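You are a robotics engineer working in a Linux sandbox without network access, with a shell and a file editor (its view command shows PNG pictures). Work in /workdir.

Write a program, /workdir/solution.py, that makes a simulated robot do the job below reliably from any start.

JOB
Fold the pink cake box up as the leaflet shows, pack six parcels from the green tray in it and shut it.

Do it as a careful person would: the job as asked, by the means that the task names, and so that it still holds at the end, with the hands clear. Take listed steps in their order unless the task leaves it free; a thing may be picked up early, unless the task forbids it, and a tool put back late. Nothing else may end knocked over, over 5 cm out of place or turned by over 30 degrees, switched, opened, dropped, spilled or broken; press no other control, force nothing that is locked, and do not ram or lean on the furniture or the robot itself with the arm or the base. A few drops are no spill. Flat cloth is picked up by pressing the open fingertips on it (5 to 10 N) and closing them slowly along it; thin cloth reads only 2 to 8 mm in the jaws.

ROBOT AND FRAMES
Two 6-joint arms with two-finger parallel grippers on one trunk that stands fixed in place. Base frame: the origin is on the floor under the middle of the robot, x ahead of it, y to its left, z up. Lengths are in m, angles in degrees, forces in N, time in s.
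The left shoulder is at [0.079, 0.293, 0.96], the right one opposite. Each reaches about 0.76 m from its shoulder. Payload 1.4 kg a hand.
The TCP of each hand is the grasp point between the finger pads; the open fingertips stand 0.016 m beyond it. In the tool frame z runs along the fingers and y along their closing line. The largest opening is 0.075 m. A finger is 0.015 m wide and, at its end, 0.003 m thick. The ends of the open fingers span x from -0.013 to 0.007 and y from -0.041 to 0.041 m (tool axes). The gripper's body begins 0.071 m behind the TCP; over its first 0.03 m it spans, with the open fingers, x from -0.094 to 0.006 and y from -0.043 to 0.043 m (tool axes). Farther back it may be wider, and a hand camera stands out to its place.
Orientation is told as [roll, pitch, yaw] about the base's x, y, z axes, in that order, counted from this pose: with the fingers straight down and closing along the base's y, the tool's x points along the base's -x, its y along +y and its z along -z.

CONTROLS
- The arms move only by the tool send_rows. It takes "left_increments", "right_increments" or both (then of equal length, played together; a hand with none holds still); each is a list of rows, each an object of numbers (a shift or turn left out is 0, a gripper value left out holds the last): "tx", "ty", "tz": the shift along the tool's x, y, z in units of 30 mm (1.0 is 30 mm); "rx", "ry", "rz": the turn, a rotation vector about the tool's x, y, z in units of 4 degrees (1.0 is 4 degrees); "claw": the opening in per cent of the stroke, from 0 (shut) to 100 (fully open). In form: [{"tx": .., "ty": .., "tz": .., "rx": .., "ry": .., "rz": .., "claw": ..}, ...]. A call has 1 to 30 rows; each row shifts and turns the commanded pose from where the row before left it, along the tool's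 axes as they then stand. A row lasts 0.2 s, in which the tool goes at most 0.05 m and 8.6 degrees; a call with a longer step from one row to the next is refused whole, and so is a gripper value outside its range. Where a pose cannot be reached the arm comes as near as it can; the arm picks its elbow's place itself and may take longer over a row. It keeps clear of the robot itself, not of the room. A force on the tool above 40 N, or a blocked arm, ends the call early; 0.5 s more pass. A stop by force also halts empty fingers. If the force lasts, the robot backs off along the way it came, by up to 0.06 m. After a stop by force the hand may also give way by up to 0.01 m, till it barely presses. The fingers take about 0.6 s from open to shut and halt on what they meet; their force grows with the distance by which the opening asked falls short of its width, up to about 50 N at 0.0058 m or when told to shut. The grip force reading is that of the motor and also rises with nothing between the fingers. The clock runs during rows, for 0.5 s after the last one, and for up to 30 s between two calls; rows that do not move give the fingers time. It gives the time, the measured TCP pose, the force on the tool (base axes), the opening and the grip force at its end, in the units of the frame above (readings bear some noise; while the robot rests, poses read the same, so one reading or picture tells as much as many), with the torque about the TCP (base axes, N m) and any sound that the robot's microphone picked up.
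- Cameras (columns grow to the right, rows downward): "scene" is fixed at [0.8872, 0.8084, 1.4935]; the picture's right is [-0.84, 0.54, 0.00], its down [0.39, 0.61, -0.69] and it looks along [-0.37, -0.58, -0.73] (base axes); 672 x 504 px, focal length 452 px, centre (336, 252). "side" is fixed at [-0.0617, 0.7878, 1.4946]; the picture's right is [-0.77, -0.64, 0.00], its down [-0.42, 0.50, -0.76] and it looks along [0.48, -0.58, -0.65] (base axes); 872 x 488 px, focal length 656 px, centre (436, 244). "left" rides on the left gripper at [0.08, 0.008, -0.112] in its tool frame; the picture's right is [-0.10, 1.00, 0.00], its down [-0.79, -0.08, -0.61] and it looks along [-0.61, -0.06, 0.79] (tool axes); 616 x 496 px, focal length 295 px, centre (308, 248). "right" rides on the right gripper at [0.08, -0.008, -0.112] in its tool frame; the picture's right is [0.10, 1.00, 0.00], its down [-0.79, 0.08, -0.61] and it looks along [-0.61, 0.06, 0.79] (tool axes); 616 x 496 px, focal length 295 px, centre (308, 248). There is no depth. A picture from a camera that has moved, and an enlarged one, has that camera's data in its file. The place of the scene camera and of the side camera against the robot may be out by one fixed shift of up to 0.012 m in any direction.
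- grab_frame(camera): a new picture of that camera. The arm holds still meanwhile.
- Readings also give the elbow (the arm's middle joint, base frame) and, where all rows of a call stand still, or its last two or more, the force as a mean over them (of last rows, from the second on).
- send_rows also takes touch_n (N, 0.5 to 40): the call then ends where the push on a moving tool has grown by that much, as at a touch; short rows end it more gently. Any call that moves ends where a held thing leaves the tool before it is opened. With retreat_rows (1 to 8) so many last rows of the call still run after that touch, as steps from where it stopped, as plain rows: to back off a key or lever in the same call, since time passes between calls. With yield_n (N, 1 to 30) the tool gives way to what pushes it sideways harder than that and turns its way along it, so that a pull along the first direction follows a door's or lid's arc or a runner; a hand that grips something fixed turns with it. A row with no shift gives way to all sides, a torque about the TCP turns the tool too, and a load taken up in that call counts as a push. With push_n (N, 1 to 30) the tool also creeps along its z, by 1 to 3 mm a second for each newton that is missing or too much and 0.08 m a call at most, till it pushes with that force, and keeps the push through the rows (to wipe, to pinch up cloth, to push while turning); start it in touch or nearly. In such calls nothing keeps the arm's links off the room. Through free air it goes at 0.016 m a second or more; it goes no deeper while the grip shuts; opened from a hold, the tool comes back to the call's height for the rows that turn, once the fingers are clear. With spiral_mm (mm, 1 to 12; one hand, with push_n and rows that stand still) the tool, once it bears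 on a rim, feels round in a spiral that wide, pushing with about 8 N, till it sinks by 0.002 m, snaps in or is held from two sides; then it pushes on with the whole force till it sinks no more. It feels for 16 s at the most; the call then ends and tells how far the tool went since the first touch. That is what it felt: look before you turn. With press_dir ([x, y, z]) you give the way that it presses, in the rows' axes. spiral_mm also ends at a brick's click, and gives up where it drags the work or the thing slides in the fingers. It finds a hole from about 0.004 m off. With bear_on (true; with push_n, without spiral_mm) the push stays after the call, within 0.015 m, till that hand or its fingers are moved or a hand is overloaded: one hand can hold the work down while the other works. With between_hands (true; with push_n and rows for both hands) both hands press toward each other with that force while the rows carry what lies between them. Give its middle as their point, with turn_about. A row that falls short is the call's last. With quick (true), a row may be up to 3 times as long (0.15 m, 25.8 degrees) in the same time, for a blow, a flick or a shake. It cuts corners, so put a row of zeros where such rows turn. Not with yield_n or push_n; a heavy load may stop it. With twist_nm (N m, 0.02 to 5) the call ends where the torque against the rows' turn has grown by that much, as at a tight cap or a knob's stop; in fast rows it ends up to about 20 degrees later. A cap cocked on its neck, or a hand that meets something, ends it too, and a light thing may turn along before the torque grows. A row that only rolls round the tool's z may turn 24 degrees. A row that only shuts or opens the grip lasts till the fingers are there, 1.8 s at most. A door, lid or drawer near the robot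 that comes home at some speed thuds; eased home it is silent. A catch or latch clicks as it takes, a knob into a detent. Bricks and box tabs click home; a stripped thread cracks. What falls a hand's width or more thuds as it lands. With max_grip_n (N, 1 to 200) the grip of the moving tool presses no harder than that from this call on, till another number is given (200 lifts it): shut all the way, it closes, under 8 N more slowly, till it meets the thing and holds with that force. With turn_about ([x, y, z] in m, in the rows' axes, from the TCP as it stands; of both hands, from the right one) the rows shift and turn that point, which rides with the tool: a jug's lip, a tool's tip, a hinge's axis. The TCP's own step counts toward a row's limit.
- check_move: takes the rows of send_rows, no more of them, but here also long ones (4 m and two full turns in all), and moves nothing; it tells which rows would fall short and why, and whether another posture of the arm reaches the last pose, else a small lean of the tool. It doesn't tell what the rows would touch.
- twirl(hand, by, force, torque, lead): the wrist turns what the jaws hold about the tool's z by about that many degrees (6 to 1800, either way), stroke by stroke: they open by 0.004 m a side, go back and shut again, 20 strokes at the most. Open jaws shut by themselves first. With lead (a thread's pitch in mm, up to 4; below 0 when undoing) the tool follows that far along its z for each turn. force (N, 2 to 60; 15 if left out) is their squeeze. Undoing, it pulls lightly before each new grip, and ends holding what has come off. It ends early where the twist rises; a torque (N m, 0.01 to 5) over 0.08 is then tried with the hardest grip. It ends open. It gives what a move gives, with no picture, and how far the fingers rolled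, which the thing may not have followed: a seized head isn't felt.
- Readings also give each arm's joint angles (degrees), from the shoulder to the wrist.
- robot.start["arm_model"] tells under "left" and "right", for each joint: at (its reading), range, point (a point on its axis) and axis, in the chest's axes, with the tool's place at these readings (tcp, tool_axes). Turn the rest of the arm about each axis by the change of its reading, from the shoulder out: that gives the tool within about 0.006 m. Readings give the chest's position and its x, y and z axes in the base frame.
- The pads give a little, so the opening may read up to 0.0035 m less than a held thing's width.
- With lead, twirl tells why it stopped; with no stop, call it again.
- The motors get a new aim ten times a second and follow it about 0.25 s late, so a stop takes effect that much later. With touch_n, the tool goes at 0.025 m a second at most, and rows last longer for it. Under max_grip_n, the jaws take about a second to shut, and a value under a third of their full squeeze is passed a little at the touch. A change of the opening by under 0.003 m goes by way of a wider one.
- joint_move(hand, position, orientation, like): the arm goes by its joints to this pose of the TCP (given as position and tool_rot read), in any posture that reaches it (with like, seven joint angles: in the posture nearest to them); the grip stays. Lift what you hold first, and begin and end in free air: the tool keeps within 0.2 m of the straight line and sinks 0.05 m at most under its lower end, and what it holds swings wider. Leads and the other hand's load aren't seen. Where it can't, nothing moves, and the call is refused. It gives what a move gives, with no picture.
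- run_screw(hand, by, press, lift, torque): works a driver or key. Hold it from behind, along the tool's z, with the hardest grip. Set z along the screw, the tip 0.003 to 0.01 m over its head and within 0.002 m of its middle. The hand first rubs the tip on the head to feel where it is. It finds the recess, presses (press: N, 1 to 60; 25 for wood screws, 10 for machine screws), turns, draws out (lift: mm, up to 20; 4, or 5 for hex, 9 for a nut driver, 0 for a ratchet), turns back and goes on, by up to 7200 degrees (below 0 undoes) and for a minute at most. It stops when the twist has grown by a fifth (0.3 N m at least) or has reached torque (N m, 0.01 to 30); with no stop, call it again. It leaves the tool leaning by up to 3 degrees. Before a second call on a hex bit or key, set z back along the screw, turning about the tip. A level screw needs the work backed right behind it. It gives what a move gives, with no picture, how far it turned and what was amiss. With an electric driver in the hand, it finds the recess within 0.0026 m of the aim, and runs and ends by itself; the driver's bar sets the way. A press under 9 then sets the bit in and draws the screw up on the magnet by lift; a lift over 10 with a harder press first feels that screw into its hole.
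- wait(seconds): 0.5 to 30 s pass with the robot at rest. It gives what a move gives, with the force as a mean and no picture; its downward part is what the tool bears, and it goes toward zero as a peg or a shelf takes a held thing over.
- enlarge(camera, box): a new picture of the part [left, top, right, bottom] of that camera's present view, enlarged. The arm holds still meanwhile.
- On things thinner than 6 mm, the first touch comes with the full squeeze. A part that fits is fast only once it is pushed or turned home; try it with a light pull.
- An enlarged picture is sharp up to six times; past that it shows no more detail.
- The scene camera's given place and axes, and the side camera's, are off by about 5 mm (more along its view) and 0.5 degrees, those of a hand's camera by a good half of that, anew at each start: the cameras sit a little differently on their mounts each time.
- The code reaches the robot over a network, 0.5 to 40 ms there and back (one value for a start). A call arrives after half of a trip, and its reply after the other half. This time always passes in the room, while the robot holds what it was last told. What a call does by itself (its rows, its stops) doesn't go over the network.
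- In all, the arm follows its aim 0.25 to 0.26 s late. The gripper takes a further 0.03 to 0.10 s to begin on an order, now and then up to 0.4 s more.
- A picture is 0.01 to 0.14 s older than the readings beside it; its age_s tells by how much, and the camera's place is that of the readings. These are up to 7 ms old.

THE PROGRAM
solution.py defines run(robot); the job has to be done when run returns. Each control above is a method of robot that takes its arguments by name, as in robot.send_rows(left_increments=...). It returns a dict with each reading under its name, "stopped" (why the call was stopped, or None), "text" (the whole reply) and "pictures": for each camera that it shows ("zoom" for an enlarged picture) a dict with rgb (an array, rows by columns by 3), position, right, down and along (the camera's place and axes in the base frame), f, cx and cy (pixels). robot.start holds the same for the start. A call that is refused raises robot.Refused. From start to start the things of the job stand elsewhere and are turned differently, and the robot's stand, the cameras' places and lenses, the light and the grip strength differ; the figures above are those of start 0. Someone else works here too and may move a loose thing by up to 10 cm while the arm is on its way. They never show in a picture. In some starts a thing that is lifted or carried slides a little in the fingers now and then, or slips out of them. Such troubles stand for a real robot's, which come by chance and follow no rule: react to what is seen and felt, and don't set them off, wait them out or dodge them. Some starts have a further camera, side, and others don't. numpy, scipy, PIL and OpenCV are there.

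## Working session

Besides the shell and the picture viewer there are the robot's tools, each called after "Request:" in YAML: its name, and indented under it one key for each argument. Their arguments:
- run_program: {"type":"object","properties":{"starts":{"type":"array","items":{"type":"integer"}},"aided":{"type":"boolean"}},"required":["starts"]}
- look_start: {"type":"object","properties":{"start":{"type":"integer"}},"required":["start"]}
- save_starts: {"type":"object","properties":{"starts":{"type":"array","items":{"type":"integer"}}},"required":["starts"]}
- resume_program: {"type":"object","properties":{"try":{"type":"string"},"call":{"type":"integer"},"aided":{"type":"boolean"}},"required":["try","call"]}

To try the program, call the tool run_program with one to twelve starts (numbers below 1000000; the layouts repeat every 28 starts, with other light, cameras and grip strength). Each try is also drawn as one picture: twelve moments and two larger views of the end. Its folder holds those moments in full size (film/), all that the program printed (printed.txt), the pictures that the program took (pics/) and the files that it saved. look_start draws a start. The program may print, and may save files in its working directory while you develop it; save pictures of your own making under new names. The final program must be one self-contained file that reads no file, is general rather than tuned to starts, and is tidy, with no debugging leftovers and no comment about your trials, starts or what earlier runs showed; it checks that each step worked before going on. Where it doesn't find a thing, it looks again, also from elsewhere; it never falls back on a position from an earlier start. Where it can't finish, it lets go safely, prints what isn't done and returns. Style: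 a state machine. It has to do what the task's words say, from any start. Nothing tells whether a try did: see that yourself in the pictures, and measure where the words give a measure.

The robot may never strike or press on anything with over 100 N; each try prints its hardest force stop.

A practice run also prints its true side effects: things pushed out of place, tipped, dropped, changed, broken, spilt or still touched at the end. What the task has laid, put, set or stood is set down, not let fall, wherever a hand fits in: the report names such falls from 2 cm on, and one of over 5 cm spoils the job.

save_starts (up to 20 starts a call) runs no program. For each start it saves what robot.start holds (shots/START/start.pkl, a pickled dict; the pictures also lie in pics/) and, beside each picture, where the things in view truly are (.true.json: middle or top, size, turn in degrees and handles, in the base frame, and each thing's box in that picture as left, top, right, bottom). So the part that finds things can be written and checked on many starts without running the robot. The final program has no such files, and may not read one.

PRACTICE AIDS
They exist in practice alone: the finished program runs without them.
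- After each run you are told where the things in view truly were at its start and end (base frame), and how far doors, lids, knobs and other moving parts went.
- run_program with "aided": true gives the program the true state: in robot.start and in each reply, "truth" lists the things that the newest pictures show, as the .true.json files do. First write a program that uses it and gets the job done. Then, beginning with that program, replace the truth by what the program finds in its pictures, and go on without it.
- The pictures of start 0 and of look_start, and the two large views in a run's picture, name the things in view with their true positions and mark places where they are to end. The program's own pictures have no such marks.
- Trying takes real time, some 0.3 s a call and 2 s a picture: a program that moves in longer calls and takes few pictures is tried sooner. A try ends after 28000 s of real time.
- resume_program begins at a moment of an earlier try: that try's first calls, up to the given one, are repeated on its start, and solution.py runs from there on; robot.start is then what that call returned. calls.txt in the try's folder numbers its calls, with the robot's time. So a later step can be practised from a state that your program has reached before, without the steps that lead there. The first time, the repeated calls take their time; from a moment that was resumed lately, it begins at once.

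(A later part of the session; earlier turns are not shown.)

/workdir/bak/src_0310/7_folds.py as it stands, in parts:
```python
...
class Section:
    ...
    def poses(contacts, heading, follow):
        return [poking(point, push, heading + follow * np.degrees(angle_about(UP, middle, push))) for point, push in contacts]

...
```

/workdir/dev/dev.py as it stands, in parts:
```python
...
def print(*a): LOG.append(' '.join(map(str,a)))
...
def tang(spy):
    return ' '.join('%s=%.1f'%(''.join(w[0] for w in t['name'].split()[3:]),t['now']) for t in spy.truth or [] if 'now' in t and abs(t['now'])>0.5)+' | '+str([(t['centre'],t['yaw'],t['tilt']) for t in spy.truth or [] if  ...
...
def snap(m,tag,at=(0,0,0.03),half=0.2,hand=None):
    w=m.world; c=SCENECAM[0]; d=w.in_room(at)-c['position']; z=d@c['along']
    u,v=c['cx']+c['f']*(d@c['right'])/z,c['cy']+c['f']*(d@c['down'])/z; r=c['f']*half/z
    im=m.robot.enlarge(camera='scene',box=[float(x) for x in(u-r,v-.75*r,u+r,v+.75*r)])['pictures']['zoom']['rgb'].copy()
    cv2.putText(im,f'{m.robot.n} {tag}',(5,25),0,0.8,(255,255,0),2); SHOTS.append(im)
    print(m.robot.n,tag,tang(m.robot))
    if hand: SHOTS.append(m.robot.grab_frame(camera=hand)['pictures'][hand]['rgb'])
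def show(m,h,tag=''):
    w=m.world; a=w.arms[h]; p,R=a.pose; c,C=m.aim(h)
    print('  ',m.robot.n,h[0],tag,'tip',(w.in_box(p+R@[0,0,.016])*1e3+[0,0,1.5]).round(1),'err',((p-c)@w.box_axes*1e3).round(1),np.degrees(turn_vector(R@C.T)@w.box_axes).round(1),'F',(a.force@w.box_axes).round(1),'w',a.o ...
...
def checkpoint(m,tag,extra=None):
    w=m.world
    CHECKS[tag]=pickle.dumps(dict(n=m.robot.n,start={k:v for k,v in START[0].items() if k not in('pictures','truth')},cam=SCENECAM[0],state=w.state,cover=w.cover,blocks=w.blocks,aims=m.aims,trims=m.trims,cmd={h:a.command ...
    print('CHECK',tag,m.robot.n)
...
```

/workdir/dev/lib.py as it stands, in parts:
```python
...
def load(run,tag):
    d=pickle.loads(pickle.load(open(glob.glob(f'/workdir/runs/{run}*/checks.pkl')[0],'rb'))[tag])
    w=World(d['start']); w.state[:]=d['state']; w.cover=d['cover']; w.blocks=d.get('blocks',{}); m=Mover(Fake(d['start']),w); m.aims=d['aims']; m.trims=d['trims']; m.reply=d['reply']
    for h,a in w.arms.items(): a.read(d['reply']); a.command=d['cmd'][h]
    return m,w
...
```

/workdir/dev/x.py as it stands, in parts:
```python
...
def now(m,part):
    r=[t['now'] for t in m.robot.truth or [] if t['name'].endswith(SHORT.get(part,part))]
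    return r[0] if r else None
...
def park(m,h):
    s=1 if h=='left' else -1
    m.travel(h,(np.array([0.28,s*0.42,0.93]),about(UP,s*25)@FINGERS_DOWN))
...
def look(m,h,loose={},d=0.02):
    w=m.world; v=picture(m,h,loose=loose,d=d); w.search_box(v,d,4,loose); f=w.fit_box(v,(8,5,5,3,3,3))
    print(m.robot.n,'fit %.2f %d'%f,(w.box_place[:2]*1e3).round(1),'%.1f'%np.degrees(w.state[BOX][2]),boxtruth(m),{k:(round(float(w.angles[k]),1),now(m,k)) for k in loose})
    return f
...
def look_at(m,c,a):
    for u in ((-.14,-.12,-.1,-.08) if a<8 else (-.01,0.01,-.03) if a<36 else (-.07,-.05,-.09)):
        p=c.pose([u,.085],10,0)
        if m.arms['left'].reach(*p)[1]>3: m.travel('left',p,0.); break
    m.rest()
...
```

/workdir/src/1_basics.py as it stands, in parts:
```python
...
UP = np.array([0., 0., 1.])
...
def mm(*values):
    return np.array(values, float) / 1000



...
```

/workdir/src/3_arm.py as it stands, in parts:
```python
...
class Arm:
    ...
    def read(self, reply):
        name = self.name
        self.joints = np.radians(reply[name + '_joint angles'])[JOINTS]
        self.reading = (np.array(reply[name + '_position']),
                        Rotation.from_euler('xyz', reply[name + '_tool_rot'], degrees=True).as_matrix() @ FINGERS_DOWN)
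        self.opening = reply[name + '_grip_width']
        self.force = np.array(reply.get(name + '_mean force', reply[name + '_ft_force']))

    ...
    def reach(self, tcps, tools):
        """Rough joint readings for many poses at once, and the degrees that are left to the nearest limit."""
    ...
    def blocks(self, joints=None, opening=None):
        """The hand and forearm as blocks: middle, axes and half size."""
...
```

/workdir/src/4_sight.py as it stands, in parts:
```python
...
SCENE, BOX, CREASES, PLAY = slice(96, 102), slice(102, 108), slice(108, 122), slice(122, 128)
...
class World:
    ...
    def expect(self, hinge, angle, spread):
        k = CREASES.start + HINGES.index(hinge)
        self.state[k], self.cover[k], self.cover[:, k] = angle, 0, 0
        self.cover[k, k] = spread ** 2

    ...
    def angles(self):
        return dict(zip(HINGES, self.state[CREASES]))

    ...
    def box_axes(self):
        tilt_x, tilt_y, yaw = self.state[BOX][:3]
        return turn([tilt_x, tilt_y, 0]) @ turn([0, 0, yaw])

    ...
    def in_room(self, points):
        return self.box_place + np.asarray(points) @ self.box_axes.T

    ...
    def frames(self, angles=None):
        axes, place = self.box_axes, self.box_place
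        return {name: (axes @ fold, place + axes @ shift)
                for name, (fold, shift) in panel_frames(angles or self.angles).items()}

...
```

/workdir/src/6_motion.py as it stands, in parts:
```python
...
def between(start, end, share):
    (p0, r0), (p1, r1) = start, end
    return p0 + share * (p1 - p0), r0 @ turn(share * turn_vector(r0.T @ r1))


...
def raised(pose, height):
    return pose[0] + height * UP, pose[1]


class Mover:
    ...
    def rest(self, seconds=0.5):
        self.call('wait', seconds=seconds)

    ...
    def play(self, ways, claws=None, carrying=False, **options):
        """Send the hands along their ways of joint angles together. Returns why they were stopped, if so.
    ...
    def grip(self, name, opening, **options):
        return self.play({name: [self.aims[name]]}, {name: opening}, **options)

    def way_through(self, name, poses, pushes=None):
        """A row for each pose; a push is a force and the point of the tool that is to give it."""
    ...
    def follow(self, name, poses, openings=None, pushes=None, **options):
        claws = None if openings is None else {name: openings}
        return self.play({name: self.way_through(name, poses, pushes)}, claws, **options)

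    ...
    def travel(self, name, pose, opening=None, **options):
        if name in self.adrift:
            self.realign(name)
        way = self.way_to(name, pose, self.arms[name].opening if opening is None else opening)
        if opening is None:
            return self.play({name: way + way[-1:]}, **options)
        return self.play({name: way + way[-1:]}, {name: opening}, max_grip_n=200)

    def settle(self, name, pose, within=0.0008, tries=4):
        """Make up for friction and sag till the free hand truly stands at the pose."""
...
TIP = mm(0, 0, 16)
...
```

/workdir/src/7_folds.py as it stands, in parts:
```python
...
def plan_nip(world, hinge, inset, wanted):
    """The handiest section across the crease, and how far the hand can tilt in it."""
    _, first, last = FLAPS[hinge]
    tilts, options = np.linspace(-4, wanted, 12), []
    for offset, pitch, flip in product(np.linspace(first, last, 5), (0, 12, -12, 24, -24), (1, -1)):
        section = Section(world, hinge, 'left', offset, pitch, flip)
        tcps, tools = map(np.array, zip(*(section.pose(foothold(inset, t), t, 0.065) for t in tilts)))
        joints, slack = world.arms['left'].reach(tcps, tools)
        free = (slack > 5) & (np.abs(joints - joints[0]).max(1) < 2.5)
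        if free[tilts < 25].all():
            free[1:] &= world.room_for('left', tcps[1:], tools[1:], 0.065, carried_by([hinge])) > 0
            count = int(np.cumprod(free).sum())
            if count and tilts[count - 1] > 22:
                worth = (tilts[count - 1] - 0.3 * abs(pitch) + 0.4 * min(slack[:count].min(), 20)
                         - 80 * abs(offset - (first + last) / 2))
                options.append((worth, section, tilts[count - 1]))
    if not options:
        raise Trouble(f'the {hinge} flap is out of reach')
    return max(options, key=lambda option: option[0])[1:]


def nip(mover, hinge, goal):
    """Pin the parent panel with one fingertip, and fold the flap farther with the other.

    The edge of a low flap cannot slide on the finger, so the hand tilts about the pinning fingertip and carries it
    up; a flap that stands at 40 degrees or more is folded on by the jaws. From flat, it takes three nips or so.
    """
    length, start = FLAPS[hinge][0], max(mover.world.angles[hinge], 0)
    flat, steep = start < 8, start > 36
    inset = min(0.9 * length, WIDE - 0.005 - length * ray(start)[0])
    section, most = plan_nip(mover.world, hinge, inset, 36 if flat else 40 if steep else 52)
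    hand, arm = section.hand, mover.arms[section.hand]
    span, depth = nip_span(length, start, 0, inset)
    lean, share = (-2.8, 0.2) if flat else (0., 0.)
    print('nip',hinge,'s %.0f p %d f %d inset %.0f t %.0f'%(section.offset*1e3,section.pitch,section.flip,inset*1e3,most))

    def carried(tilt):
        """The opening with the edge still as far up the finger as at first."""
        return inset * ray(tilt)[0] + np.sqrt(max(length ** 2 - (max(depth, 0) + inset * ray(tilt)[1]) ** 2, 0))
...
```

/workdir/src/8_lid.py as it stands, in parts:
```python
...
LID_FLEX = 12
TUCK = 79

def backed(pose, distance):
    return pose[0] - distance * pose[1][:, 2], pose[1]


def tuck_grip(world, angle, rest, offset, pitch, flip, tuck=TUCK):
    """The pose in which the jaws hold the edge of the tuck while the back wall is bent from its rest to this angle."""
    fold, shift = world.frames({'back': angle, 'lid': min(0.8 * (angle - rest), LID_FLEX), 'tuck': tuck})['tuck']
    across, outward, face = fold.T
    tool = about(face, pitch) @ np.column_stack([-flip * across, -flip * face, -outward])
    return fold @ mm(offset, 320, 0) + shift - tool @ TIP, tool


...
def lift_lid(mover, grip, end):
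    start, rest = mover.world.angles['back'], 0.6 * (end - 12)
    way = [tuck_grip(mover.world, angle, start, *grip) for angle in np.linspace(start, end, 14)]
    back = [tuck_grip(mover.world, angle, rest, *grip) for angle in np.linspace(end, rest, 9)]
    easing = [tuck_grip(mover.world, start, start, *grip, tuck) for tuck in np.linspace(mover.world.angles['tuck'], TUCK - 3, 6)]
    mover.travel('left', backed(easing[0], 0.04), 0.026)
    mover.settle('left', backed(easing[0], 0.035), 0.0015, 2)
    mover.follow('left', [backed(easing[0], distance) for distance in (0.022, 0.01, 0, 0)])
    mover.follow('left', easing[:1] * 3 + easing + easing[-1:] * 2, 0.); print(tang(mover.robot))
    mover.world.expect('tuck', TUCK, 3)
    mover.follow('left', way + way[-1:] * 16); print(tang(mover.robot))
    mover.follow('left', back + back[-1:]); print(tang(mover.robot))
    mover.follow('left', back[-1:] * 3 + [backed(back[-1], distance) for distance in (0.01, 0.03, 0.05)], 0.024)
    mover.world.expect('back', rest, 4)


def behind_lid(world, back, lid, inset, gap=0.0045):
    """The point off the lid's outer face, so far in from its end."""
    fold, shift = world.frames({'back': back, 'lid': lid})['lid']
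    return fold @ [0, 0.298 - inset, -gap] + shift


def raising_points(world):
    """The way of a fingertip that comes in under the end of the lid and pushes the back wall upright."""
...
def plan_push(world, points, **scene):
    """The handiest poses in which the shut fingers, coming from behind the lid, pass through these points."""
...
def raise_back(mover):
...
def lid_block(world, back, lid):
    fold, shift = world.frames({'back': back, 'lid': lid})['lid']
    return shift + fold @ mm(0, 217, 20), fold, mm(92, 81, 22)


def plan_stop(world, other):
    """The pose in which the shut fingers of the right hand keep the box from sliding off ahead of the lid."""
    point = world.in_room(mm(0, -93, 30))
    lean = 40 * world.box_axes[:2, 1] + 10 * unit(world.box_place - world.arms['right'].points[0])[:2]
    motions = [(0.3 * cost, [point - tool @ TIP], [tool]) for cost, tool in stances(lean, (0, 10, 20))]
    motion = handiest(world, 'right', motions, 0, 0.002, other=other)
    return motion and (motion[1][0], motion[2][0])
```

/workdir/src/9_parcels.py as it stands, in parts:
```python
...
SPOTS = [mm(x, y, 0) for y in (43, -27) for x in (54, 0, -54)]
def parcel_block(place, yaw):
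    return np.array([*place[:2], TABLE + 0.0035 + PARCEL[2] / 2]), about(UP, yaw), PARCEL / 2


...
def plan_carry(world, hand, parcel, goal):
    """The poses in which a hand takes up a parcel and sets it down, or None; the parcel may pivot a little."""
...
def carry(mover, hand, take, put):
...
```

```bash
cd /workdir && python3 -c "
import json
d=json.load(open('shots/18/pics/000_scene.true.json'))
for t in (d if isinstance(d,list) else d.get('things',d)): print(t)
" | cut -c1-420; ls runs/065_start18; tail -30 runs/065_start18/log.txt | cut -c1-220; cat runs/065_start18/printed.txt | tail -5
```

```text
{'name': 'pink cake box', 'centre': [0.433, 0.112, 0.721], 'size': [0.189, 0.173, 0.003], 'yaw': 5.0, 'tilt': 0, 'foot_top_z': [0.72, 0.723], 'box': [280, 257, 390, 319]}
{'name': 'parcel', 'centre': [0.474, -0.32, 0.733], 'size': [0.064, 0.036, 0.019], 'yaw': 89.0, 'tilt': 0, 'foot_top_z': [0.724, 0.743], 'box': [331, 166, 347, 183]}
{'name': 'pink cake box inside', 'top': [0.433, 0.114, 0.723], 'size': [0.162, 0.136], 'yaw': 5.0}
{'name': 'parcel', 'centre': [0.481, -0.227, 0.733], 'size': [0.064, 0.036, 0.019], 'yaw': 82.0, 'tilt': 0, 'foot_top_z': [0.724, 0.743], 'box': [322, 183, 342, 201]}
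{'name': 'parcel', 'centre': [0.396, -0.315, 0.733], 'size': [0.064, 0.036, 0.019], 'yaw': 84.0, 'tilt': 0, 'foot_top_z': [0.724, 0.743], 'box': [360, 169, 378, 186]}
{'name': 'parcel', 'centre': [0.403, -0.221, 0.733], 'size': [0.064, 0.036, 0.019], 'yaw': 91.0, 'tilt': 0, 'foot_top_z': [0.724, 0.743], 'box': [356, 186, 372, 204]}
{'name': 'parcel', 'centre': [0.318, -0.309, 0.733], 'size': [0.064, 0.036, 0.019], 'yaw': 88.0, 'tilt': 0, 'foot_top_z': [0.724, 0.743], 'box': [392, 172, 407, 189]}
{'name': 'parcel', 'centre': [0.325, -0.215, 0.733], 'size': [0.064, 0.036, 0.019], 'yaw': 83.0, 'tilt': 0, 'foot_top_z': [0.724, 0.743], 'box': [387, 189, 406, 208]}
{'name': 'pink cake box left front ear', 'centre': [0.324, -0.01, 0.721], 'handles': [[0.336, -0.032, 0.721]], 'moves': 'turns', 'axis': [-1.0, -0.09, 0.0], 'pivot': [0.321, 0.019, 0.721], 'now': -0.0, 'shut_open': [90.0, 0.0], 'box': [384, 243, 407, 260]}
{'name': 'pink cake box left side', 'centre': [0.315, 0.102, 0.721], 'moves': 'turns', 'axis': [-0.09, 1.0, 0.0], 'pivot': [0.339, 0.104, 0.721], 'now': 0.0, 'shut_open': [90.0, 0.0], 'box': [384, 260, 417, 319]}
{'name': 'pink cake box front wall', 'centre': [0.443, 0.001, 0.721], 'moves': 'turns', 'axis': [-1.0, -0.09, 0.0], 'pivot': [0.441, 0.026, 0.721], 'now': -0.0, 'shut_open': [90.0, 0.0], 'box': [290, 243, 385, 259]}
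{'name': 'pink cake box wall top', 'centre': [0.445, -0.026, 0.721], 'moves': 'turns', 'axis': [-1.0, -0.09, 0.0], 'pivot': [0.445, -0.023, 0.721], 'now': -0.0, 'shut_open': [90.0, 0.0], 'box': [294, 241, 381, 245]}
{'name': 'pink cake box inner wall', 'centre': [0.448, -0.054, 0.721], 'handles': [[0.449, -0.07, 0.721]], 'moves': 'turns', 'axis': [-1.0, -0.09, 0.0], 'pivot': [0.445, -0.03, 0.721], 'now': -0.0, 'shut_open': [90.0, 0.0], 'box': [295, 229, 381, 243]}
{'name': 'pink cake box left back ear', 'centre': [0.305, 0.212, 0.721], 'handles': [[0.313, 0.234, 0.721]], 'moves': 'turns', 'axis': [1.0, 0.09, 0.0], 'pivot': [0.307, 0.185, 0.721], 'now': 0.0, 'shut_open': [90.0, 0.0], 'box': [391, 317, 418, 342]}
{'name': 'green tray', 'centre': [0.399, -0.268, 0.726], 'size': [0.2, 0.26, 0.012], 'yaw': 86.0, 'tilt': 0, 'foot_top_z': [0.72, 0.732], 'box': [308, 165, 421, 215]}
{'name': 'pink cake box back wall', 'centre': [0.424, 0.223, 0.721], 'moves': 'turns', 'axis': [1.0, 0.09, 0.0], 'pivot': [0.426, 0.199, 0.721], 'now': -0.0, 'shut_open': [90.0, 0.0], 'box': [277, 316, 391, 340]}
calls.txt
checks.pkl
film
film.png
log.pkl
log.txt
pics
printed.txt
shots0.png
solution.py
lf=81.1 iw=95.6 wt=83.5 l=2.3 lfe=89.6 rs=90.7 ls=88.9 llw=88.2 | [([0.428, 0.164, 0.721], 1.0, 0)]
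lf=81.1 iw=95.6 wt=83.5 l=10.4 lfe=89.6 rs=90.7 ls=88.9 llw=88.2 | [([0.428, 0.164, 0.721], 1.0, 0)]
lf=81.1 iw=95.6 wt=83.5 l=11.4 lfe=89.6 rs=90.7 ls=88.9 llw=88.2 | [([0.428, 0.164, 0.721], 1.0, 0)]
lf=81.1 iw=95.6 wt=83.5 l=14.0 lfe=89.6 rs=90.7 ls=88.9 llw=88.2 | [([0.428, 0.164, 0.721], 1.0, 0)]
lf=81.1 iw=95.6 wt=83.5 l=13.9 lfe=89.6 rs=90.7 ls=88.9 llw=88.2 | [([0.428, 0.164, 0.721], 1.0, 0)]
lf=81.1 iw=95.6 wt=83.5 l=0.8 lfe=89.6 rs=90.7 ls=88.9 llw=88.2 | [([0.428, 0.164, 0.721], 1.0, 0)]
   510 r grip tip [ -32.5 -381.1    8.2] err [ 1.5 -0.1  0.3] [-0.6  0.  -0.2] F [-0.4 -0.   0.7] w 0.0356 19.4
   516 r put tip [ 1.3 48.4 14.4] err [-0.7 -1.4  1.2] [-0.3  0.6  0.6] F [-4.7 -6.7  4.2] w 0.0356 19.8
   523 r grip tip [  33.7 -489.9    7.6] err [-0. -1. -1.] [0.4 0.2 0.4] F [-0.1  0.6  1.8] w 0.0356 19.0
   529 r put tip [ 54.5 -20.4   9.8] err [-0.5 -1.4 -0.5] [-0.7  0.2 -0.3] F [-4.  -3.9  1.2] w 0.0356 18.8
   535 r grip tip [ -42.7 -473.4    8.3] err [ 0.7  0.1 -0.4] [-0.6  0.2 -0.1] F [-1.1  0.2  1.1] w 0.0356 19.6
   541 r put tip [  0.7 -18.3   8.3] err [0.8 0.6 1.4] [0.1 0.3 0.3] F [-4.5 -4.8  2.8] w 0.0356 20.0
CHECK packed 544
wt=83.5 iw=95.6 lf=81.1 l=12.9 lfe=89.6 llw=88.2 rlw=86.5 ls=88.9 rs=90.7 | [([0.428, 0.158, 0.721], 3.0, 0)]
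wt=83.5 iw=95.6 l=29.5 lf=81.1 lfe=89.6 llw=88.2 rlw=86.5 ls=88.9 rs=90.7 | [([0.428, 0.158, 0.721], 3.0, 0)]
wt=83.5 iw=95.6 l=46.9 lf=81.1 lfe=89.6 llw=88.2 rlw=88.2 ls=88.9 rs=90.7 | [([0.428, 0.158, 0.721], 3.0, 0)]
wt=83.5 iw=95.6 l=65.1 lf=81.1 lfe=89.6 llw=88.2 rlw=88.7 ls=88.9 rs=90.7 | [([0.427, 0.157, 0.721], 3.0, 0)]
552 66 wt=83.5 iw=95.6 l=65.1 lf=81.1 lfe=89.6 llw=88.2 rlw=88.7 ls=88.9 rs=90.7 | [([0.427, 0.157, 0.721], 3.0, 0)]
lf=99.8 l=65.0 wt=83.5 iw=95.6 llw=88.2 lfe=89.6 rlw=88.7 ls=88.9 rs=90.7 | [([0.427, 0.157, 0.721], 3.0, 0)]
   553 r  tip [  2.6 -70.6  87.4] err [ 2.6 -0.6 -0.1] [ 0.1 -0.3  0.5] F [-5.  -3.5  1. ] w 0.0 40.4
lf=99.7 wt=83.5 l=74.7 iw=95.6 lfe=89.6 llw=88.2 rlw=88.7 ls=88.9 rs=90.7 | [([0.427, 0.157, 0.721], 3.0, 0)]
   554 r  tip [  0.8 -76.   66.5] err [ 0.9 -1.2 -0.9] [-0.8  0.5 -0.1] F [-1.   0.1  0.6] w 0.0 40.1
lf=98.6 wt=83.5 l=80.2 iw=95.6 lfe=89.6 llw=88.2 rlw=88.4 ls=88.9 rs=90.7 | [([0.427, 0.157, 0.721], 3.0, 0)]
   555 r  tip [  1.  -77.8  59. ] err [ 1.  -1.6 -2.3] [-1.1  0.6 -0.3] F [-3.9 -1.5  1.9] w 0.0 39.0
l=90.0 wt=83.5 lf=94.0 iw=95.6 lfe=89.6 llw=88.2 ls=89.2 rlw=88.0 rs=90.7 | [([0.427, 0.157, 0.721], 3.0, 0)]
   557 l  tip [ -4.5 -41.2  53.7] err [-4.2 -0.7 -1.7] [-0.   0.5 -1.3] F [-0.   1.9  2.8] w 0.0 38.6
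   558 l  tip [ -4.7 -37.8  49. ] err [ 1.8 -4.4  3.5] [-1.5 -1.2 -1.2] F [ 0.8 -0.4  3.2] w 0.0 38.1
l=92.1 wt=83.5 lf=93.9 iw=95.6 lfe=89.6 llw=88.2 ls=89.5 rlw=88.0 rs=90.7 | [([0.427, 0.157, 0.721], 3.0, 0)]
562 off wt=83.5 lf=93.9 iw=95.6 lfe=89.6 l=80.3 llw=88.2 rlw=88.6 ls=89.5 rs=90.7 | [([0.427, 0.158, 0.721], 3.0, 0)]
wt=83.5 lf=93.9 iw=95.6 lfe=89.6 l=80.3 llw=88.2 rlw=88.6 ls=89.5 rs=90.7 | [([0.427, 0.158, 0.721], 3.0, 0)]
```

```bash
cd /workdir && cat > solution.py <<'E'
import time
def run(robot):
    t=time.time(); c=time.process_time()
    for k in range(10):
        robot.send_rows(left_increments=[{'tx':0.05*(-1)**k}]*20)
    t1=time.time()
    for k in range(5):
        robot.grab_frame(camera='left')
    import os
    print(round(t%10000,1),round(t1-t,1),round(time.time()-t1,1),os.cpu_count())
E
sed -n 755,830p runs/027_start18/solution.py
```

```text
def finish(m):
    for k in range(0,len(SHOTS),9): save(f'shots{k//9}.png',grid(SHOTS[k:k+9]))
    pickle.dump(CHECKS,open('checks.pkl','wb')); pickle.dump(m.robot.log,open('log.pkl','wb'))
    open('log.txt','w').write('\n'.join(LOG)+'\n')
def run(robot):
    m,extra=begin(robot)
    try: experiment(m,extra)
    except Exception:
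        import traceback; print(traceback.format_exc()[-400:])
    finally: finish(m)

def hp(w,tip,heading,lean=(0,0),at=(0,0)):
    """tip: mm box frame (z over table); lean: fingers point toward +x,+y by degrees; at: tool x,y of ref point (mm)"""
    R=about(UP,np.degrees(w.state[BOX][2]))@turn(np.radians([lean[1],-lean[0],0]))@about(UP,heading)@FINGERS_DOWN
    p=w.in_room(mm(tip[0],tip[1],0)); p[2]=TABLE+tip[2]/1000
    return p-R@mm(at[0],at[1],16),R
def park(m,h):
    s=1 if h=='left' else -1
    m.travel({h:(np.array([0.28,s*0.42,0.93]),about(UP,s*25)@FINGERS_DOWN)})
def calibrate(m):
    w=m.world; st=m.robot.start
    v=View(w,'scene',st['pictures']['scene'])
    p,y,s=find_blank([v]+[View(w,h,st['pictures'][h]) for h in('left','right')])
    w.state[BOX][2:5]=[np.radians(y),*p[:2]]; w.box_may_move(0.015,4); print(w.fit_box(v))
    for h,o,L in (('right','left',[((-40,-110,130),60,(10,15)),((-20,-80,90),100,(20,25)),((-60,-100,70),0,(10,0)),((-20,-40,70),50,(25,25))]),
                  ('left','right',[((-40,60,130),-60,(10,0)),((-80,0,80),0,(-10,0)),((-100,20,70),-90,(25,0)),((-20,150,90),50,(0,0)),((-100,20,70),-90,(0,0))])):
        park(m,o); n=0
        for tip,hd,lean in L:
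            try: m.travel({h:hp(w,tip,hd,lean)},{h:STROKE},height=0.08)
            except Trouble as e: print(e); continue
            m.rest(); v=m.view(h)
            if n<2: w.fit_fingertips(v); w.aim_roughly(v,7-4*n)
            p0=w.in_box(w.arms[h].pose[0]); f=w.fit_box(v); n+=1
            print(h,'%.2f %d'%f,(w.in_box(w.arms[h].pose[0])-p0)*1e3)

def now(m,part):
    r=[t['now'] for t in m.robot.truth if t['name'].endswith(part)]
    return r[0] if r else None
class Crease:
    """u outward, z over the hinge axis, s along (mm). tilt>0: fingers point outward"""
    def __init__(c,w,name,s=0,pitch=0,flip=1):
        parent,hinge,out,_=PANELS[name]; fold,shift=w.frames()[parent]
        c.w=w; c.out,c.up=fold@out,fold[:,2]; c.along=cross(c.out,c.up); c.o=fold@hinge+shift+c.along*s/1e3; c.flip=flip
        y=c.out*flip; z=-c.up
        c.R0=about(c.along,0)@about(c.out,pitch)@np.column_stack([cross(y,z),y,z])
        c.tipx=0 if abs(pitch)<1 else (5 if c.R0[:,0]@c.up<0 else -6)
    def pose(c,u,z,tilt,y=0):
        R=about(c.along,tilt)@c.R0
        return c.o+(u*c.out+z*c.up)/1e3-R@mm(c.tipx,y*c.flip,16),R
    def tips(c,m,h,tag=''):
        a=m.arms[h]; p,R=a.pose
        T=[(p+R@[c.tipx/1e3,k*c.flip*a.opening/2,.016]-c.o)*1e3 for k in(-1,1)]
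        print('  ',m.robot.n,h[0],tag,'A',*[np.array([t@c.out,t@c.up]).round(1) for t in T],'s %.1f'%(T[0]@c.along),'tilt %.1f'%np.degrees(np.arctan2(R[:,2]@c.out,-R[:,2]@c.up)),'F',np.array([a.force@c.out,a.force@c.up]).round(1),'w',a.opening,m.reply[h+'_finger_force'],tang(m.robot).split('|')[0])
def rows(m,h,poses,claws=None,push=None,**o):
    way=[];j=m.aims[h]
    for p in poses:
        j=m.arms[h].solve(*p,j)
        if j is None: raise Trouble('reach %d/%d'%(len(way),len(poses)))
        way.append(j if push is None else m.arms[h].pushing(j,*push[min(len(way),len(push)-1)]))
    return m.play({h:way},None if claws is None else {h:np.array(claws)/1e3},**o)
def span(c,L,th,uA,press):
    t=np.radians(th); B=L*np.array([np.cos(t),np.sin(t)])+0.8*np.array([np.sin(t),-np.cos(t)]); d=B-[uA,1.5]
    op=np.hypot(*d); return c.pose(uA,1.5-press,np.degrees(np.arctan2(d[1],d[0])),-op/2),op
def pinch(c,th,r,lift=0):
    t=np.radians(th); return c.pose(r*np.cos(t),r*np.sin(t)+lift,th-90)

def joints(m,h):
    arm=m.arms[h]; tcp,tool,pts,ax,_=arm.chain(arm.joints); J=np.vstack([cross(ax,tcp-pts).T,ax.T]); p,R=arm.command
    e=np.linalg.solve(J,np.r_[arm.reading[0]-p,turn_vector(arm.reading[1]@R.T)])
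    print('        e',np.degrees(e),'t',J.T@np.r_[arm.force,m.reply[h+'_moment']])
def lift(m,h,c,L,top,F=23,S=18):
    uA=L-69.; op=74
    P=lambda z:c.pose(uA-1,1.5+z,-3.5,-op/2)
    A=lambda op,k=1,b=0:(-UP*F*k,mm(c.tipx,-c.flip*(op/2+1.5)*(1-2*b),16))
    m.travel({h:P(15)},{h:op/1e3},height=0.1); m.settle(h,P(7))
    rows(m,h,[P(4),P(1),P(0),P(0),P(0),P(0),P(0)],push=[A(op,k,.3) for k in(0,0,0,.2,.6,1,1)]); c.tips(m,h,'pressed')
```

Request:
run_program:
  starts: [18,18,4]

```text
start 18: the program ran to its end; ended at 45 s after 15 calls; force stops 0; side effects: none; picture: runs/066_start18/film.png
truly, at the start (base frame, m): pink cake box middle [0.433, 0.112, 0.721], turned 5.0 degrees; parcel middle [0.474, -0.32, 0.733], turned 89.0 degrees; pink cake box inside top [0.433, 0.114, 0.723], turned 5.0 degrees; parcel middle [0.481, -0.227, 0.733], turned 82.0 degrees; parcel middle [0.396, -0.315, 0.733], turned 84.0 degrees; parcel middle [0.403, -0.221, 0.733], turned 91.0 degrees; parcel middle [0.318, -0.309, 0.733], turned 88.0 degrees; parcel middle [0.325, -0.215, 0.733], turned 83.0 degrees; pink cake box left front ear middle [0.324, -0.01, 0.721], turned to -0.0 degrees (shut 90.0, open 0.0); pink cake box left side middle [0.315, 0.102, 0.721], turned to 0.0 degrees (shut 90.0, open 0.0); pink cake box front wall middle [0.443, 0.001, 0.721], turned to -0.0 degrees (shut 90.0, open 0.0); pink cake box wall top middle [0.445, -0.026, 0.721], turned to -0.0 degrees (shut 90.0, open 0.0); pink cake box inner wall middle [0.448, -0.054, 0.721], turned to -0.0 degrees (shut 90.0, open 0.0); pink cake box left back ear middle [0.305, 0.212, 0.721], turned to 0.0 degrees (shut 90.0, open 0.0); green tray middle [0.399, -0.268, 0.726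], turned 86.0 degrees; pink cake box back wall middle [0.424, 0.223, 0.721], turned to -0.0 degrees (shut 90.0, open 0.0)
truly, at the end (base frame, m): pink cake box middle [0.433, 0.112, 0.721], turned 5.0 degrees; parcel middle [0.474, -0.32, 0.733], turned 89.0 degrees; pink cake box inside top [0.433, 0.114, 0.723], turned 5.0 degrees; parcel middle [0.481, -0.227, 0.733], turned 82.0 degrees; parcel middle [0.396, -0.315, 0.733], turned 84.0 degrees; parcel middle [0.403, -0.221, 0.733], turned 91.0 degrees; parcel middle [0.318, -0.309, 0.733], turned 88.0 degrees; parcel middle [0.325, -0.215, 0.733], turned 83.0 degrees; pink cake box left front ear middle [0.324, -0.01, 0.721], turned to -0.0 degrees (shut 90.0, open 0.0); pink cake box left side middle [0.315, 0.102, 0.721], turned to 0.0 degrees (shut 90.0, open 0.0); pink cake box front wall middle [0.443, 0.001, 0.721], turned to -0.0 degrees (shut 90.0, open 0.0); pink cake box wall top middle [0.445, -0.026, 0.721], turned to -0.0 degrees (shut 90.0, open 0.0); pink cake box inner wall middle [0.448, -0.054, 0.721], turned to -0.0 degrees (shut 90.0, open 0.0); pink cake box left back ear middle [0.305, 0.212, 0.721], turned to 0.0 degrees (shut 90.0, open 0.0); green tray middle [0.399, -0.268, 0.726], turned 86.0 degrees; pink cake box back wall middle [0.424, 0.223, 0.721], turned to -0.0 degrees (shut 90.0, open 0.0)
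truly, parts that move: pink cake box left front ear turns from 90 (shut) to 0 (open) degrees: -0 at the start, -0 to -0 on the way, -0 at the end; pink cake box left side turns from 90 (shut) to 0 (open) degrees: 0 at the start, 0 to 0 on the way, 0 at the end; pink cake box front wall turns from 90 (shut) to 0 (open) degrees: -0 at the start, -0 to -0 on the way, -0 at the end; pink cake box wall top turns from 90 (shut) to 0 (open) degrees: -0 at the start, -0 to -0 on the way, -0 at the end; pink cake box inner wall turns from 90 (shut) to 0 (open) degrees: -0 at the start, -0 to -0 on the way, -0 at the end; pink cake box left back ear turns from 90 (shut) to 0 (open) degrees: 0 at the start, 0 to 0 on the way, 0 at the end; pink cake box back wall turns from 90 (shut) to 0 (open) degrees: -0 at the start, -0 to -0 on the way, -0 at the end
6524.9 39.9 3.8 2

start 4: the program ran to its end; ended at 46 s after 15 calls; force stops 0; side effects: none; picture: runs/066_start4/film.png
truly, at the start (base frame, m): pink cake box middle [0.453, 0.014, 0.721], turned -5.0 degrees; parcel middle [0.469, -0.346, 0.733], turned 95.0 degrees; pink cake box inside top [0.453, 0.016, 0.723], turned -5.0 degrees; parcel middle [0.38, -0.262, 0.733], turned 94.0 degrees; parcel middle [0.534, -0.243, 0.733], turned 93.0 degrees; parcel middle [0.546, -0.336, 0.733], turned 100.0 degrees; parcel middle [0.457, -0.252, 0.733], turned 102.0 degrees; parcel middle [0.392, -0.355, 0.733], turned 99.0 degrees; pink cake box left side middle [0.334, 0.025, 0.721], turned to 0.0 degrees (shut 90.0, open 0.0); pink cake box left front ear middle [0.324, -0.087, 0.721], turned to -0.0 degrees (shut 90.0, open 0.0); pink cake box left back ear middle [0.344, 0.135, 0.721],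 turned to 0.0 degrees (shut 90.0, open 0.0); pink cake box front wall middle [0.443, -0.096, 0.721], turned to -0.0 degrees (shut 90.0, open 0.0); pink cake box wall top middle [0.44, -0.124, 0.721], turned to -0.0 degrees (shut 90.0, open 0.0); pink cake box back wall middle [0.462, 0.125, 0.721], turned to -0.0 degrees (shut 90.0, open 0.0); pink cake box inner wall middle [0.438, -0.152, 0.721], turned to -0.0 degrees (shut 90.0, open 0.0); pink cake box left lid wing middle [0.363, 0.244, 0.721], turned to 0.0 degrees (shut 90.0, open 0.0)
truly, at the end (base frame, m): pink cake box middle [0.453, 0.014, 0.721], turned -5.0 degrees; parcel middle [0.469, -0.346, 0.733], turned 95.0 degrees; pink cake box inside top [0.453, 0.016, 0.723], turned -5.0 degrees; parcel middle [0.38, -0.262, 0.733], turned 94.0 degrees; parcel middle [0.534, -0.243, 0.733], turned 93.0 degrees; parcel middle [0.546, -0.336, 0.733], turned 100.0 degrees; parcel middle [0.457, -0.252, 0.733], turned 102.0 degrees; parcel middle [0.392, -0.355, 0.733], turned 99.0 degrees; pink cake box left side middle [0.334, 0.025, 0.721], turned to 0.0 degrees (shut 90.0, open 0.0); pink cake box left front ear middle [0.324, -0.087, 0.721], turned to -0.0 degrees (shut 90.0, open 0.0); pink cake box left back ear middle [0.344, 0.135, 0.721], turned to 0.0 degrees (shut 90.0, open 0.0); pink cake box front wall middle [0.443, -0.096, 0.721], turned to -0.0 degrees (shut 90.0, open 0.0); pink cake box wall top middle [0.44, -0.124, 0.721], turned to -0.0 degrees (shut 90.0, open 0.0); pink cake box inner wall middle [0.438, -0.152, 0.721], turned to -0.0 degrees (shut 90.0, open 0.0); pink cake box back wall middle [0.462, 0.125, 0.721], turned to -0.0 degrees (shut 90.0, open 0.0); pink cake box left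 lid wing middle [0.363, 0.244, 0.721], turned to 0.0 degrees (shut 90.0, open 0.0)
truly, parts that move: pink cake box left side turns from 90 (shut) to 0 (open) degrees: 0 at the start, 0 to 0 on the way, 0 at the end; pink cake box left front ear turns from 90 (shut) to 0 (open) degrees: -0 at the start, -0 to -0 on the way, -0 at the end; pink cake box left back ear turns from 90 (shut) to 0 (open) degrees: 0 at the start, 0 to 0 on the way, 0 at the end; pink cake box front wall turns from 90 (shut) to 0 (open) degrees: -0 at the start, -0 to -0 on the way, -0 at the end; pink cake box wall top turns from 90 (shut) to 0 (open) degrees: -0 at the start, -0 to -0 on the way, -0 at the end; pink cake box back wall turns from 90 (shut) to 0 (open) degrees: -0 at the start, -0 to -0 on the way, -0 at the end; pink cake box inner wall turns from 90 (shut) to 0 (open) degrees: -0 at the start, -0 to -0 on the way, -0 at the end; pink cake box left lid wing turns from 90 (shut) to 0 (open) degrees: 0 at the start, 0 to 0 on the way, 0 at the end
6525.3 39.9 3.9 2
```

```bash
ls -la --time-style=full-iso /workdir/runs/066*
```

```text
/workdir/runs/066_start18:
total 1100
drwxr-xr-x  4 agent agent    4096 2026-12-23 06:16:16.205441474 +0000 .
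drwxr-xr-x 68 agent agent    4096 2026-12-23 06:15:24.537439295 +0000 ..
-rw-r--r--  1 agent agent     294 1970-01-01 00:00:00.000000000 +0000 calls.txt
drwxr-xr-x  2 agent agent    4096 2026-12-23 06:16:16.197441474 +0000 film
-rw-r--r--  1 agent agent 1094174 1970-01-01 00:00:00.000000000 +0000 film.png
drwxr-xr-x  2 agent agent    4096 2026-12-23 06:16:08.525480950 +0000 pics
-rw-r--r--  1 agent agent      18 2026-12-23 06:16:08.541441151 +0000 printed.txt
-rw-r--r--  1 agent agent     336 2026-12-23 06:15:24.123237011 +0000 solution.py

/workdir/runs/066_start4:
total 1160
drwxr-xr-x  4 agent agent    4096 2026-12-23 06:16:16.549441489 +0000 .
drwxr-xr-x 68 agent agent    4096 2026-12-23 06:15:24.537439295 +0000 ..
-rw-r--r--  1 agent agent     294 1970-01-01 00:00:00.000000000 +0000 calls.txt
drwxr-xr-x  2 agent agent    4096 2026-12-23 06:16:16.533441488 +0000 film
-rw-r--r--  1 agent agent 1157879 1970-01-01 00:00:00.000000000 +0000 film.png
drwxr-xr-x  2 agent agent    4096 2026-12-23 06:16:08.985614519 +0000 pics
-rw-r--r--  1 agent agent      18 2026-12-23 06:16:09.009441171 +0000 printed.txt
-rw-r--r--  1 agent agent     336 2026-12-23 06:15:24.546200674 +0000 solution.py
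```

```bash
cd /workdir
python3 - <<'E'
import re
s=open('/workdir/src/7_folds.py').read()
s=s.replace("def nip(mover, hinge, goal):","def nip(mover, hinge, goal):").replace("36 if flat else 40 if steep else 52)","36 if flat else 40 if steep else min(52, goal - 82))")
open('/workdir/src/7_folds.py','w').write(s)
s=open('/workdir/src/8_lid.py').read()
s=s.replace("TUCK = 79","TUCK, TUCK_FOLD = 66, 108")
a=s.index("    easing = ["); b=s.index("    mover.world.expect('tuck'")
s=s[:a]+'''    folding = [tuck_grip(mover.world, start, start, *grip, tuck) for tuck in np.linspace(TUCK, TUCK_FOLD, 7)]
    mover.travel('left', backed(way[0], 0.04), 0.04)
    mover.settle('left', backed(way[0], 0.035), 0.0015, 2)
    mover.follow('left', [backed(way[0], distance) for distance in (0.022, 0.01, 0, 0)]); print(tang(mover.robot))
    mover.follow('left', way[:1] * 3 + folding + folding[-1:] * 15, 0.); print(tang(mover.robot))
    mover.follow('left', folding[::-1])
'''+s[b:]
open('/workdir/src/8_lid.py','w').write(s)
E
cat > dev/e23.py <<'E'
def shut(m):
    w=m.world; a=w.arms['left']
    def pts(): return raising_points(w)+[behind_lid(w,90,x,np.interp(x,[12,30,60],[.03,.04,.095])) for x in (18,24,30,35,40,45,50,55,60,64,64,75,90)]
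    n=len(raising_points(w)); poses=plan_push(w,pts()); R=poses[0][1]
    stop=plan_stop(w,[lid_block(w,90,x) for x in (30,45,60)]+[b for p in poses[n::4]+poses[-1:] for b in a.blocks(a.reach(*p)[0],0)]); S=stop[1]; print(S.T@w.box_axes)
    off=(stop[0]-0.02*w.box_axes[:,1],stop[1]); m.travel('right',off,0.); m.follow('right',[between(off,stop,k) for k in(.4,.8,1,1)]); m.settle('right',stop,.002,2)
    w.state[BOX][3:]-=0.004*w.box_axes[:,1]; poses=plan_push(w,pts()); R=poses[0][1]
    m.travel('left',poses[0],0.)
    L=lambda x:(behind_lid(w,90,x,.095)-R@TIP,R); G=lambda y,z:(w.in_room(mm(0,y,z))-S@TIP,S)
    def T(lid,tuck,rho=.03):
        f,s=w.frames({'back':88,'lid':lid+2,'tuck':tuck})['tuck']; return f@[0,.298+rho,-.0035]+s-S@TIP,S
    face=lambda lid,tuck,F:(F*w.frames({'back':88,'lid':lid+2,'tuck':tuck})['tuck'][0][:,2],TIP)
    for part in (poses[1:n],poses[n:n+4],poses[n+4:n+8]): m.follow('left',part); print(tang(m.robot))
    m.follow('right',[G(*p) for p in((-105,35),(-125,50),(-128,75),(-120,100))])
    m.follow('left',poses[n+8:n+11],None,[(-2*UP,TIP)]); print(tang(m.robot)); show(m,'left')
    snap(m,'64',half=.15); checkpoint(m,'ajar',3)
    for ts in ((35,45,55,62),(70,78),(85,92),(96,96)):
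        m.follow('right',[T(64,t) for t in ts],None,[face(64,t,np.interp(t,[55,62,96],[0,1,3])) for t in ts]); print(ts,tang(m.robot)); show(m,'right')
    snap(m,'pushed',half=.15)
    for xs in ((66,68,70),(72,74,76),(78,80,80)):
        m.play({'left':m.way_through('left',[L(x) for x in xs],[(-3*UP,TIP)]),'right':m.way_through('right',[T(x,96,np.interp(x,[64,80],[.03,.024])) for x in xs],[face(x,96,3) for x in xs])}); print(tang(m.robot)); show(m,'right'); show(m,'left')
    snap(m,'in',half=.15)
    m.follow('right',[G(*p) for p in((-85,62),(-100,66),(-120,75),(-145,90))]); print(tang(m.robot))
    m.follow('left',[L(x) for x in (82,84,86,88,90,90)],None,[(-6*UP,TIP)]); print(tang(m.robot)); show(m,'left')
    m.follow('left',[L(90)]*8,None,[(-12*UP,TIP)]); show(m,'left'); m.rest(10); print(tang(m.robot))
    m.follow('left',[raised(L(90),z) for z in (0,.005,.01,.02,.04,.07,.1,.13)]); m.rest(2); snap(m,'off',half=.15); m.rest(30); print(tang(m.robot))
def experiment(m,extra):
    w=m.world; w.blocks.clear()
    if extra is None:
        for k in range(3):
            a=w.angles['tuck']
            if a>45: break
            c=nip(m,'tuck',108); look_at(m,c,a); look(m,'left',{'tuck':(max(a-6,0),35 if a<8 else 90)}); w.expect('tuck',now(m,'tuck') or w.angles['tuck'],2)
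        raise_back(m); w.expect('back',41,2); park(m,'left')
        P=[(np.array([x-.004,y]),a) for x,y,a in ((.474,-.32,89),(.481,-.227,82),(.396,-.315,84),(.403,-.221,91),(.318,-.309,88),(.325,-.215,83))]
        for k,p in enumerate(P): w.blocks[k]=parcel_block(*p)
        for k,spot in zip((3,5,0,2,4),SPOTS[1:]):
            del w.blocks[k]; goal=(w.in_room(spot+mm(0,4,0)),np.degrees(w.state[BOX][2])+90)
            plan=plan_carry(w,'right',P[k],goal)
            if plan and not carry(m,'right',*plan): m.grip('right',.058,max_grip_n=200)
            w.blocks[k]=parcel_block(*goal)
        park(m,'right'); checkpoint(m,'packed',2); w.blocks.clear()
    shut(m)
E
./b e23 058_start18 "far wing"
```

```text
Traceback (most recent call last):
  File "/workdir/./build.py", line 8, in <module>
    b=pickle.load(open(f'/workdir/runs/{sys.argv[2]}/checks.pkl','rb'))[sys.argv[3]]; res=base64.b64encode(zlib.compress(b)).decode(); print('resume call',pickle.loads(b)['n'])
      ~~~~~~~~~~~~~~~~~~~~~~~~~~~~~~~~~~~~~~~~~~~~~~~~~~~~~~~~~~~~~~~~~^^^^^^^^^^^^^
KeyError: 'far'
```

```bash
cd /workdir && sed -i 's/\$2 \$3/$2 ${3:+"$3"}/' b && ./b e23 058_start18 "far wing"
```

```text
resume call 455
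```

Request:
resume_program:
  try: "058_start18"
  call: 455
  aided: true

```text
start 18: the program ran to its end; ended at 895 s after 10 calls; force stops 0; side effects: none; picture: runs/067_start18/film.png
truly, at the start (base frame, m): pink cake box middle [0.433, 0.112, 0.721], turned 5.0 degrees; parcel middle [0.474, -0.32, 0.733], turned 89.0 degrees; pink cake box inside top [0.433, 0.114, 0.723], turned 5.0 degrees; parcel middle [0.481, -0.227, 0.733], turned 82.0 degrees; parcel middle [0.396, -0.315, 0.733], turned 84.0 degrees; parcel middle [0.403, -0.221, 0.733], turned 91.0 degrees; parcel middle [0.318, -0.309, 0.733], turned 88.0 degrees; parcel middle [0.325, -0.215, 0.733], turned 83.0 degrees; pink cake box left front ear middle [0.324, -0.01, 0.721], turned to -0.0 degrees (shut 90.0, open 0.0); pink cake box left side middle [0.315, 0.102, 0.721], turned to 0.0 degrees (shut 90.0, open 0.0); pink cake box front wall middle [0.443, 0.001, 0.721], turned to -0.0 degrees (shut 90.0, open 0.0); pink cake box wall top middle [0.445, -0.026, 0.721], turned to -0.0 degrees (shut 90.0, open 0.0); pink cake box inner wall middle [0.448, -0.054, 0.721], turned to -0.0 degrees (shut 90.0, open 0.0); pink cake box left back ear middle [0.305, 0.212, 0.721], turned to 0.0 degrees (shut 90.0, open 0.0); green tray middle [0.399, -0.268, 0.726], turned 86.0 degrees; pink cake box back wall middle [0.424, 0.223, 0.721], turned to -0.0 degrees (shut 90.0, open 0.0)
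truly, at the end (base frame, m): pink cake box middle [0.426, 0.158, 0.722], turned 1.0 degrees; parcel middle [0.474, -0.32, 0.733], turned 89.0 degrees; pink cake box inside top [0.426, 0.16, 0.723], turned 1.0 degrees; parcel middle [0.481, -0.227, 0.733], turned 82.0 degrees; parcel middle [0.396, -0.315, 0.733], turned 84.0 degrees; parcel middle [0.403, -0.221, 0.733], turned 91.0 degrees; parcel middle [0.318, -0.309, 0.733], turned 88.0 degrees; parcel middle [0.325, -0.215, 0.733], turned 83.0 degrees; pink cake box left back ear middle [0.357, 0.241, 0.747], turned to 88.5 degrees (shut 90.0, open 0.0); pink cake box back wall middle [0.424, 0.269, 0.722], turned to -0.0 degrees (shut 90.0, open 0.0); pink cake box left lid wing middle [0.332, 0.377, 0.74], turned to 88.3 degrees (shut 90.0, open 0.0); pink cake box lid middle [0.423, 0.375, 0.721], turned to 0.0 degrees (shut 90.0, open 0.0); pink cake box right back ear middle [0.492, 0.243, 0.746], turned to 88.1 degrees (shut 90.0, open 0.0); pink cake box right lid wing middle [0.514, 0.38, 0.74], turned to 86.6 degrees (shut 90.0, open 0.0); pink cake box lid flap middle [0.421, 0.474, 0.731], turned to 27.8 degrees (shut 90.0, open 0.0); pink cake box left side middle [0.331, 0.156, 0.746], turned to 88.9 degrees (shut 90.0, open 0.0)
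truly, parts that move: pink cake box left front ear turns from 90 (shut) to 0 (open) degrees: -0 at the start, -0 to 89.6 on the way, 89.6 at the end; pink cake box left side turns from 90 (shut) to 0 (open) degrees: 0 at the start, 0 to 88.9 on the way, 88.9 at the end; pink cake box front wall turns from 90 (shut) to 0 (open) degrees: -0 at the start, -0 to 89.5 on the way, 89.5 at the end; pink cake box wall top turns from 90 (shut) to 0 (open) degrees: -0 at the start, -0 to 83.5 on the way, 83.5 at the end; pink cake box inner wall turns from 90 (shut) to 0 (open) degrees: -0 at the start, -0 to 95.6 on the way, 95.6 at the end; pink cake box left back ear turns from 90 (shut) to 0 (open) degrees: 0 at the start, 0 to 88.7 on the way, 88.5 at the end; pink cake box back wall turns from 90 (shut) to 0 (open) degrees: -0 at the start, -0.2 to -0 on the way, -0 at the end; pink cake box right side turns from 90 (shut) to 0 (open) degrees: 90.9 at the start, 90.8 to 90.9 on the way, 90.8 at the end
```

```bash
cd /workdir && ./p | sed 's/iw=95.6//; s/wt=83.5//; s/lfe=89.6//'
```

```text
/workdir/runs/067_start18
nip tuck s -30 p 0 f 1 inset 29 t 36
   459 l touch A [-28.2   0.4] [45.6 -2.2] t -2 F [ 0. 15.] w 0.0739 0.1 = None
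   460 l shut A [-27.6  -0.6] [37.  -3.4] t -2 F [ 1. 23.] w 0.0647 11.5 = None
   461 l 36/55 A [-27.    0.5] [15.4 31.9] t 36 F [ 3. 20.] w 0.0528 6.8 = None
465 fit 0.49 233 [420.3 160.6] 1.3 [([0.426, 0.158], 1.0)] {'tuck': (28.0, None)}
  File "solution.py", line 1627, in experiment
    c=nip(m,'tuck',108); look_at(m,c,a); look(m,'left',{'tuck':(max(a-6,0),35 if a<8 else 90)}); w.expect('tuck',now(m,'tuck') or w.angles['tuck'],2)
  File "solution.py", line 1032, in nip
    section, most = plan_nip(mover.world, hinge, inset, 36 if flat else 40 if steep else min(52, goal - 82))
  File "solution.py", line 1019, in plan_nip
    raise Trouble(f'the {hinge} flap is out of reach')
<run_path>.Trouble: the tuck flap is out of reach
```

```bash
cd /workdir && python3 - <<'E'
s=open('/workdir/src/7_folds.py').read()
s=s.replace("tilts, options = np.linspace(-4, wanted, 12), []","tilts, options = np.r_[-4, np.linspace(1, wanted, 11)], []")
open('/workdir/src/7_folds.py','w').write(s)
E
./b e23 058_start18 "far wing"
```

```text
resume call 455
```

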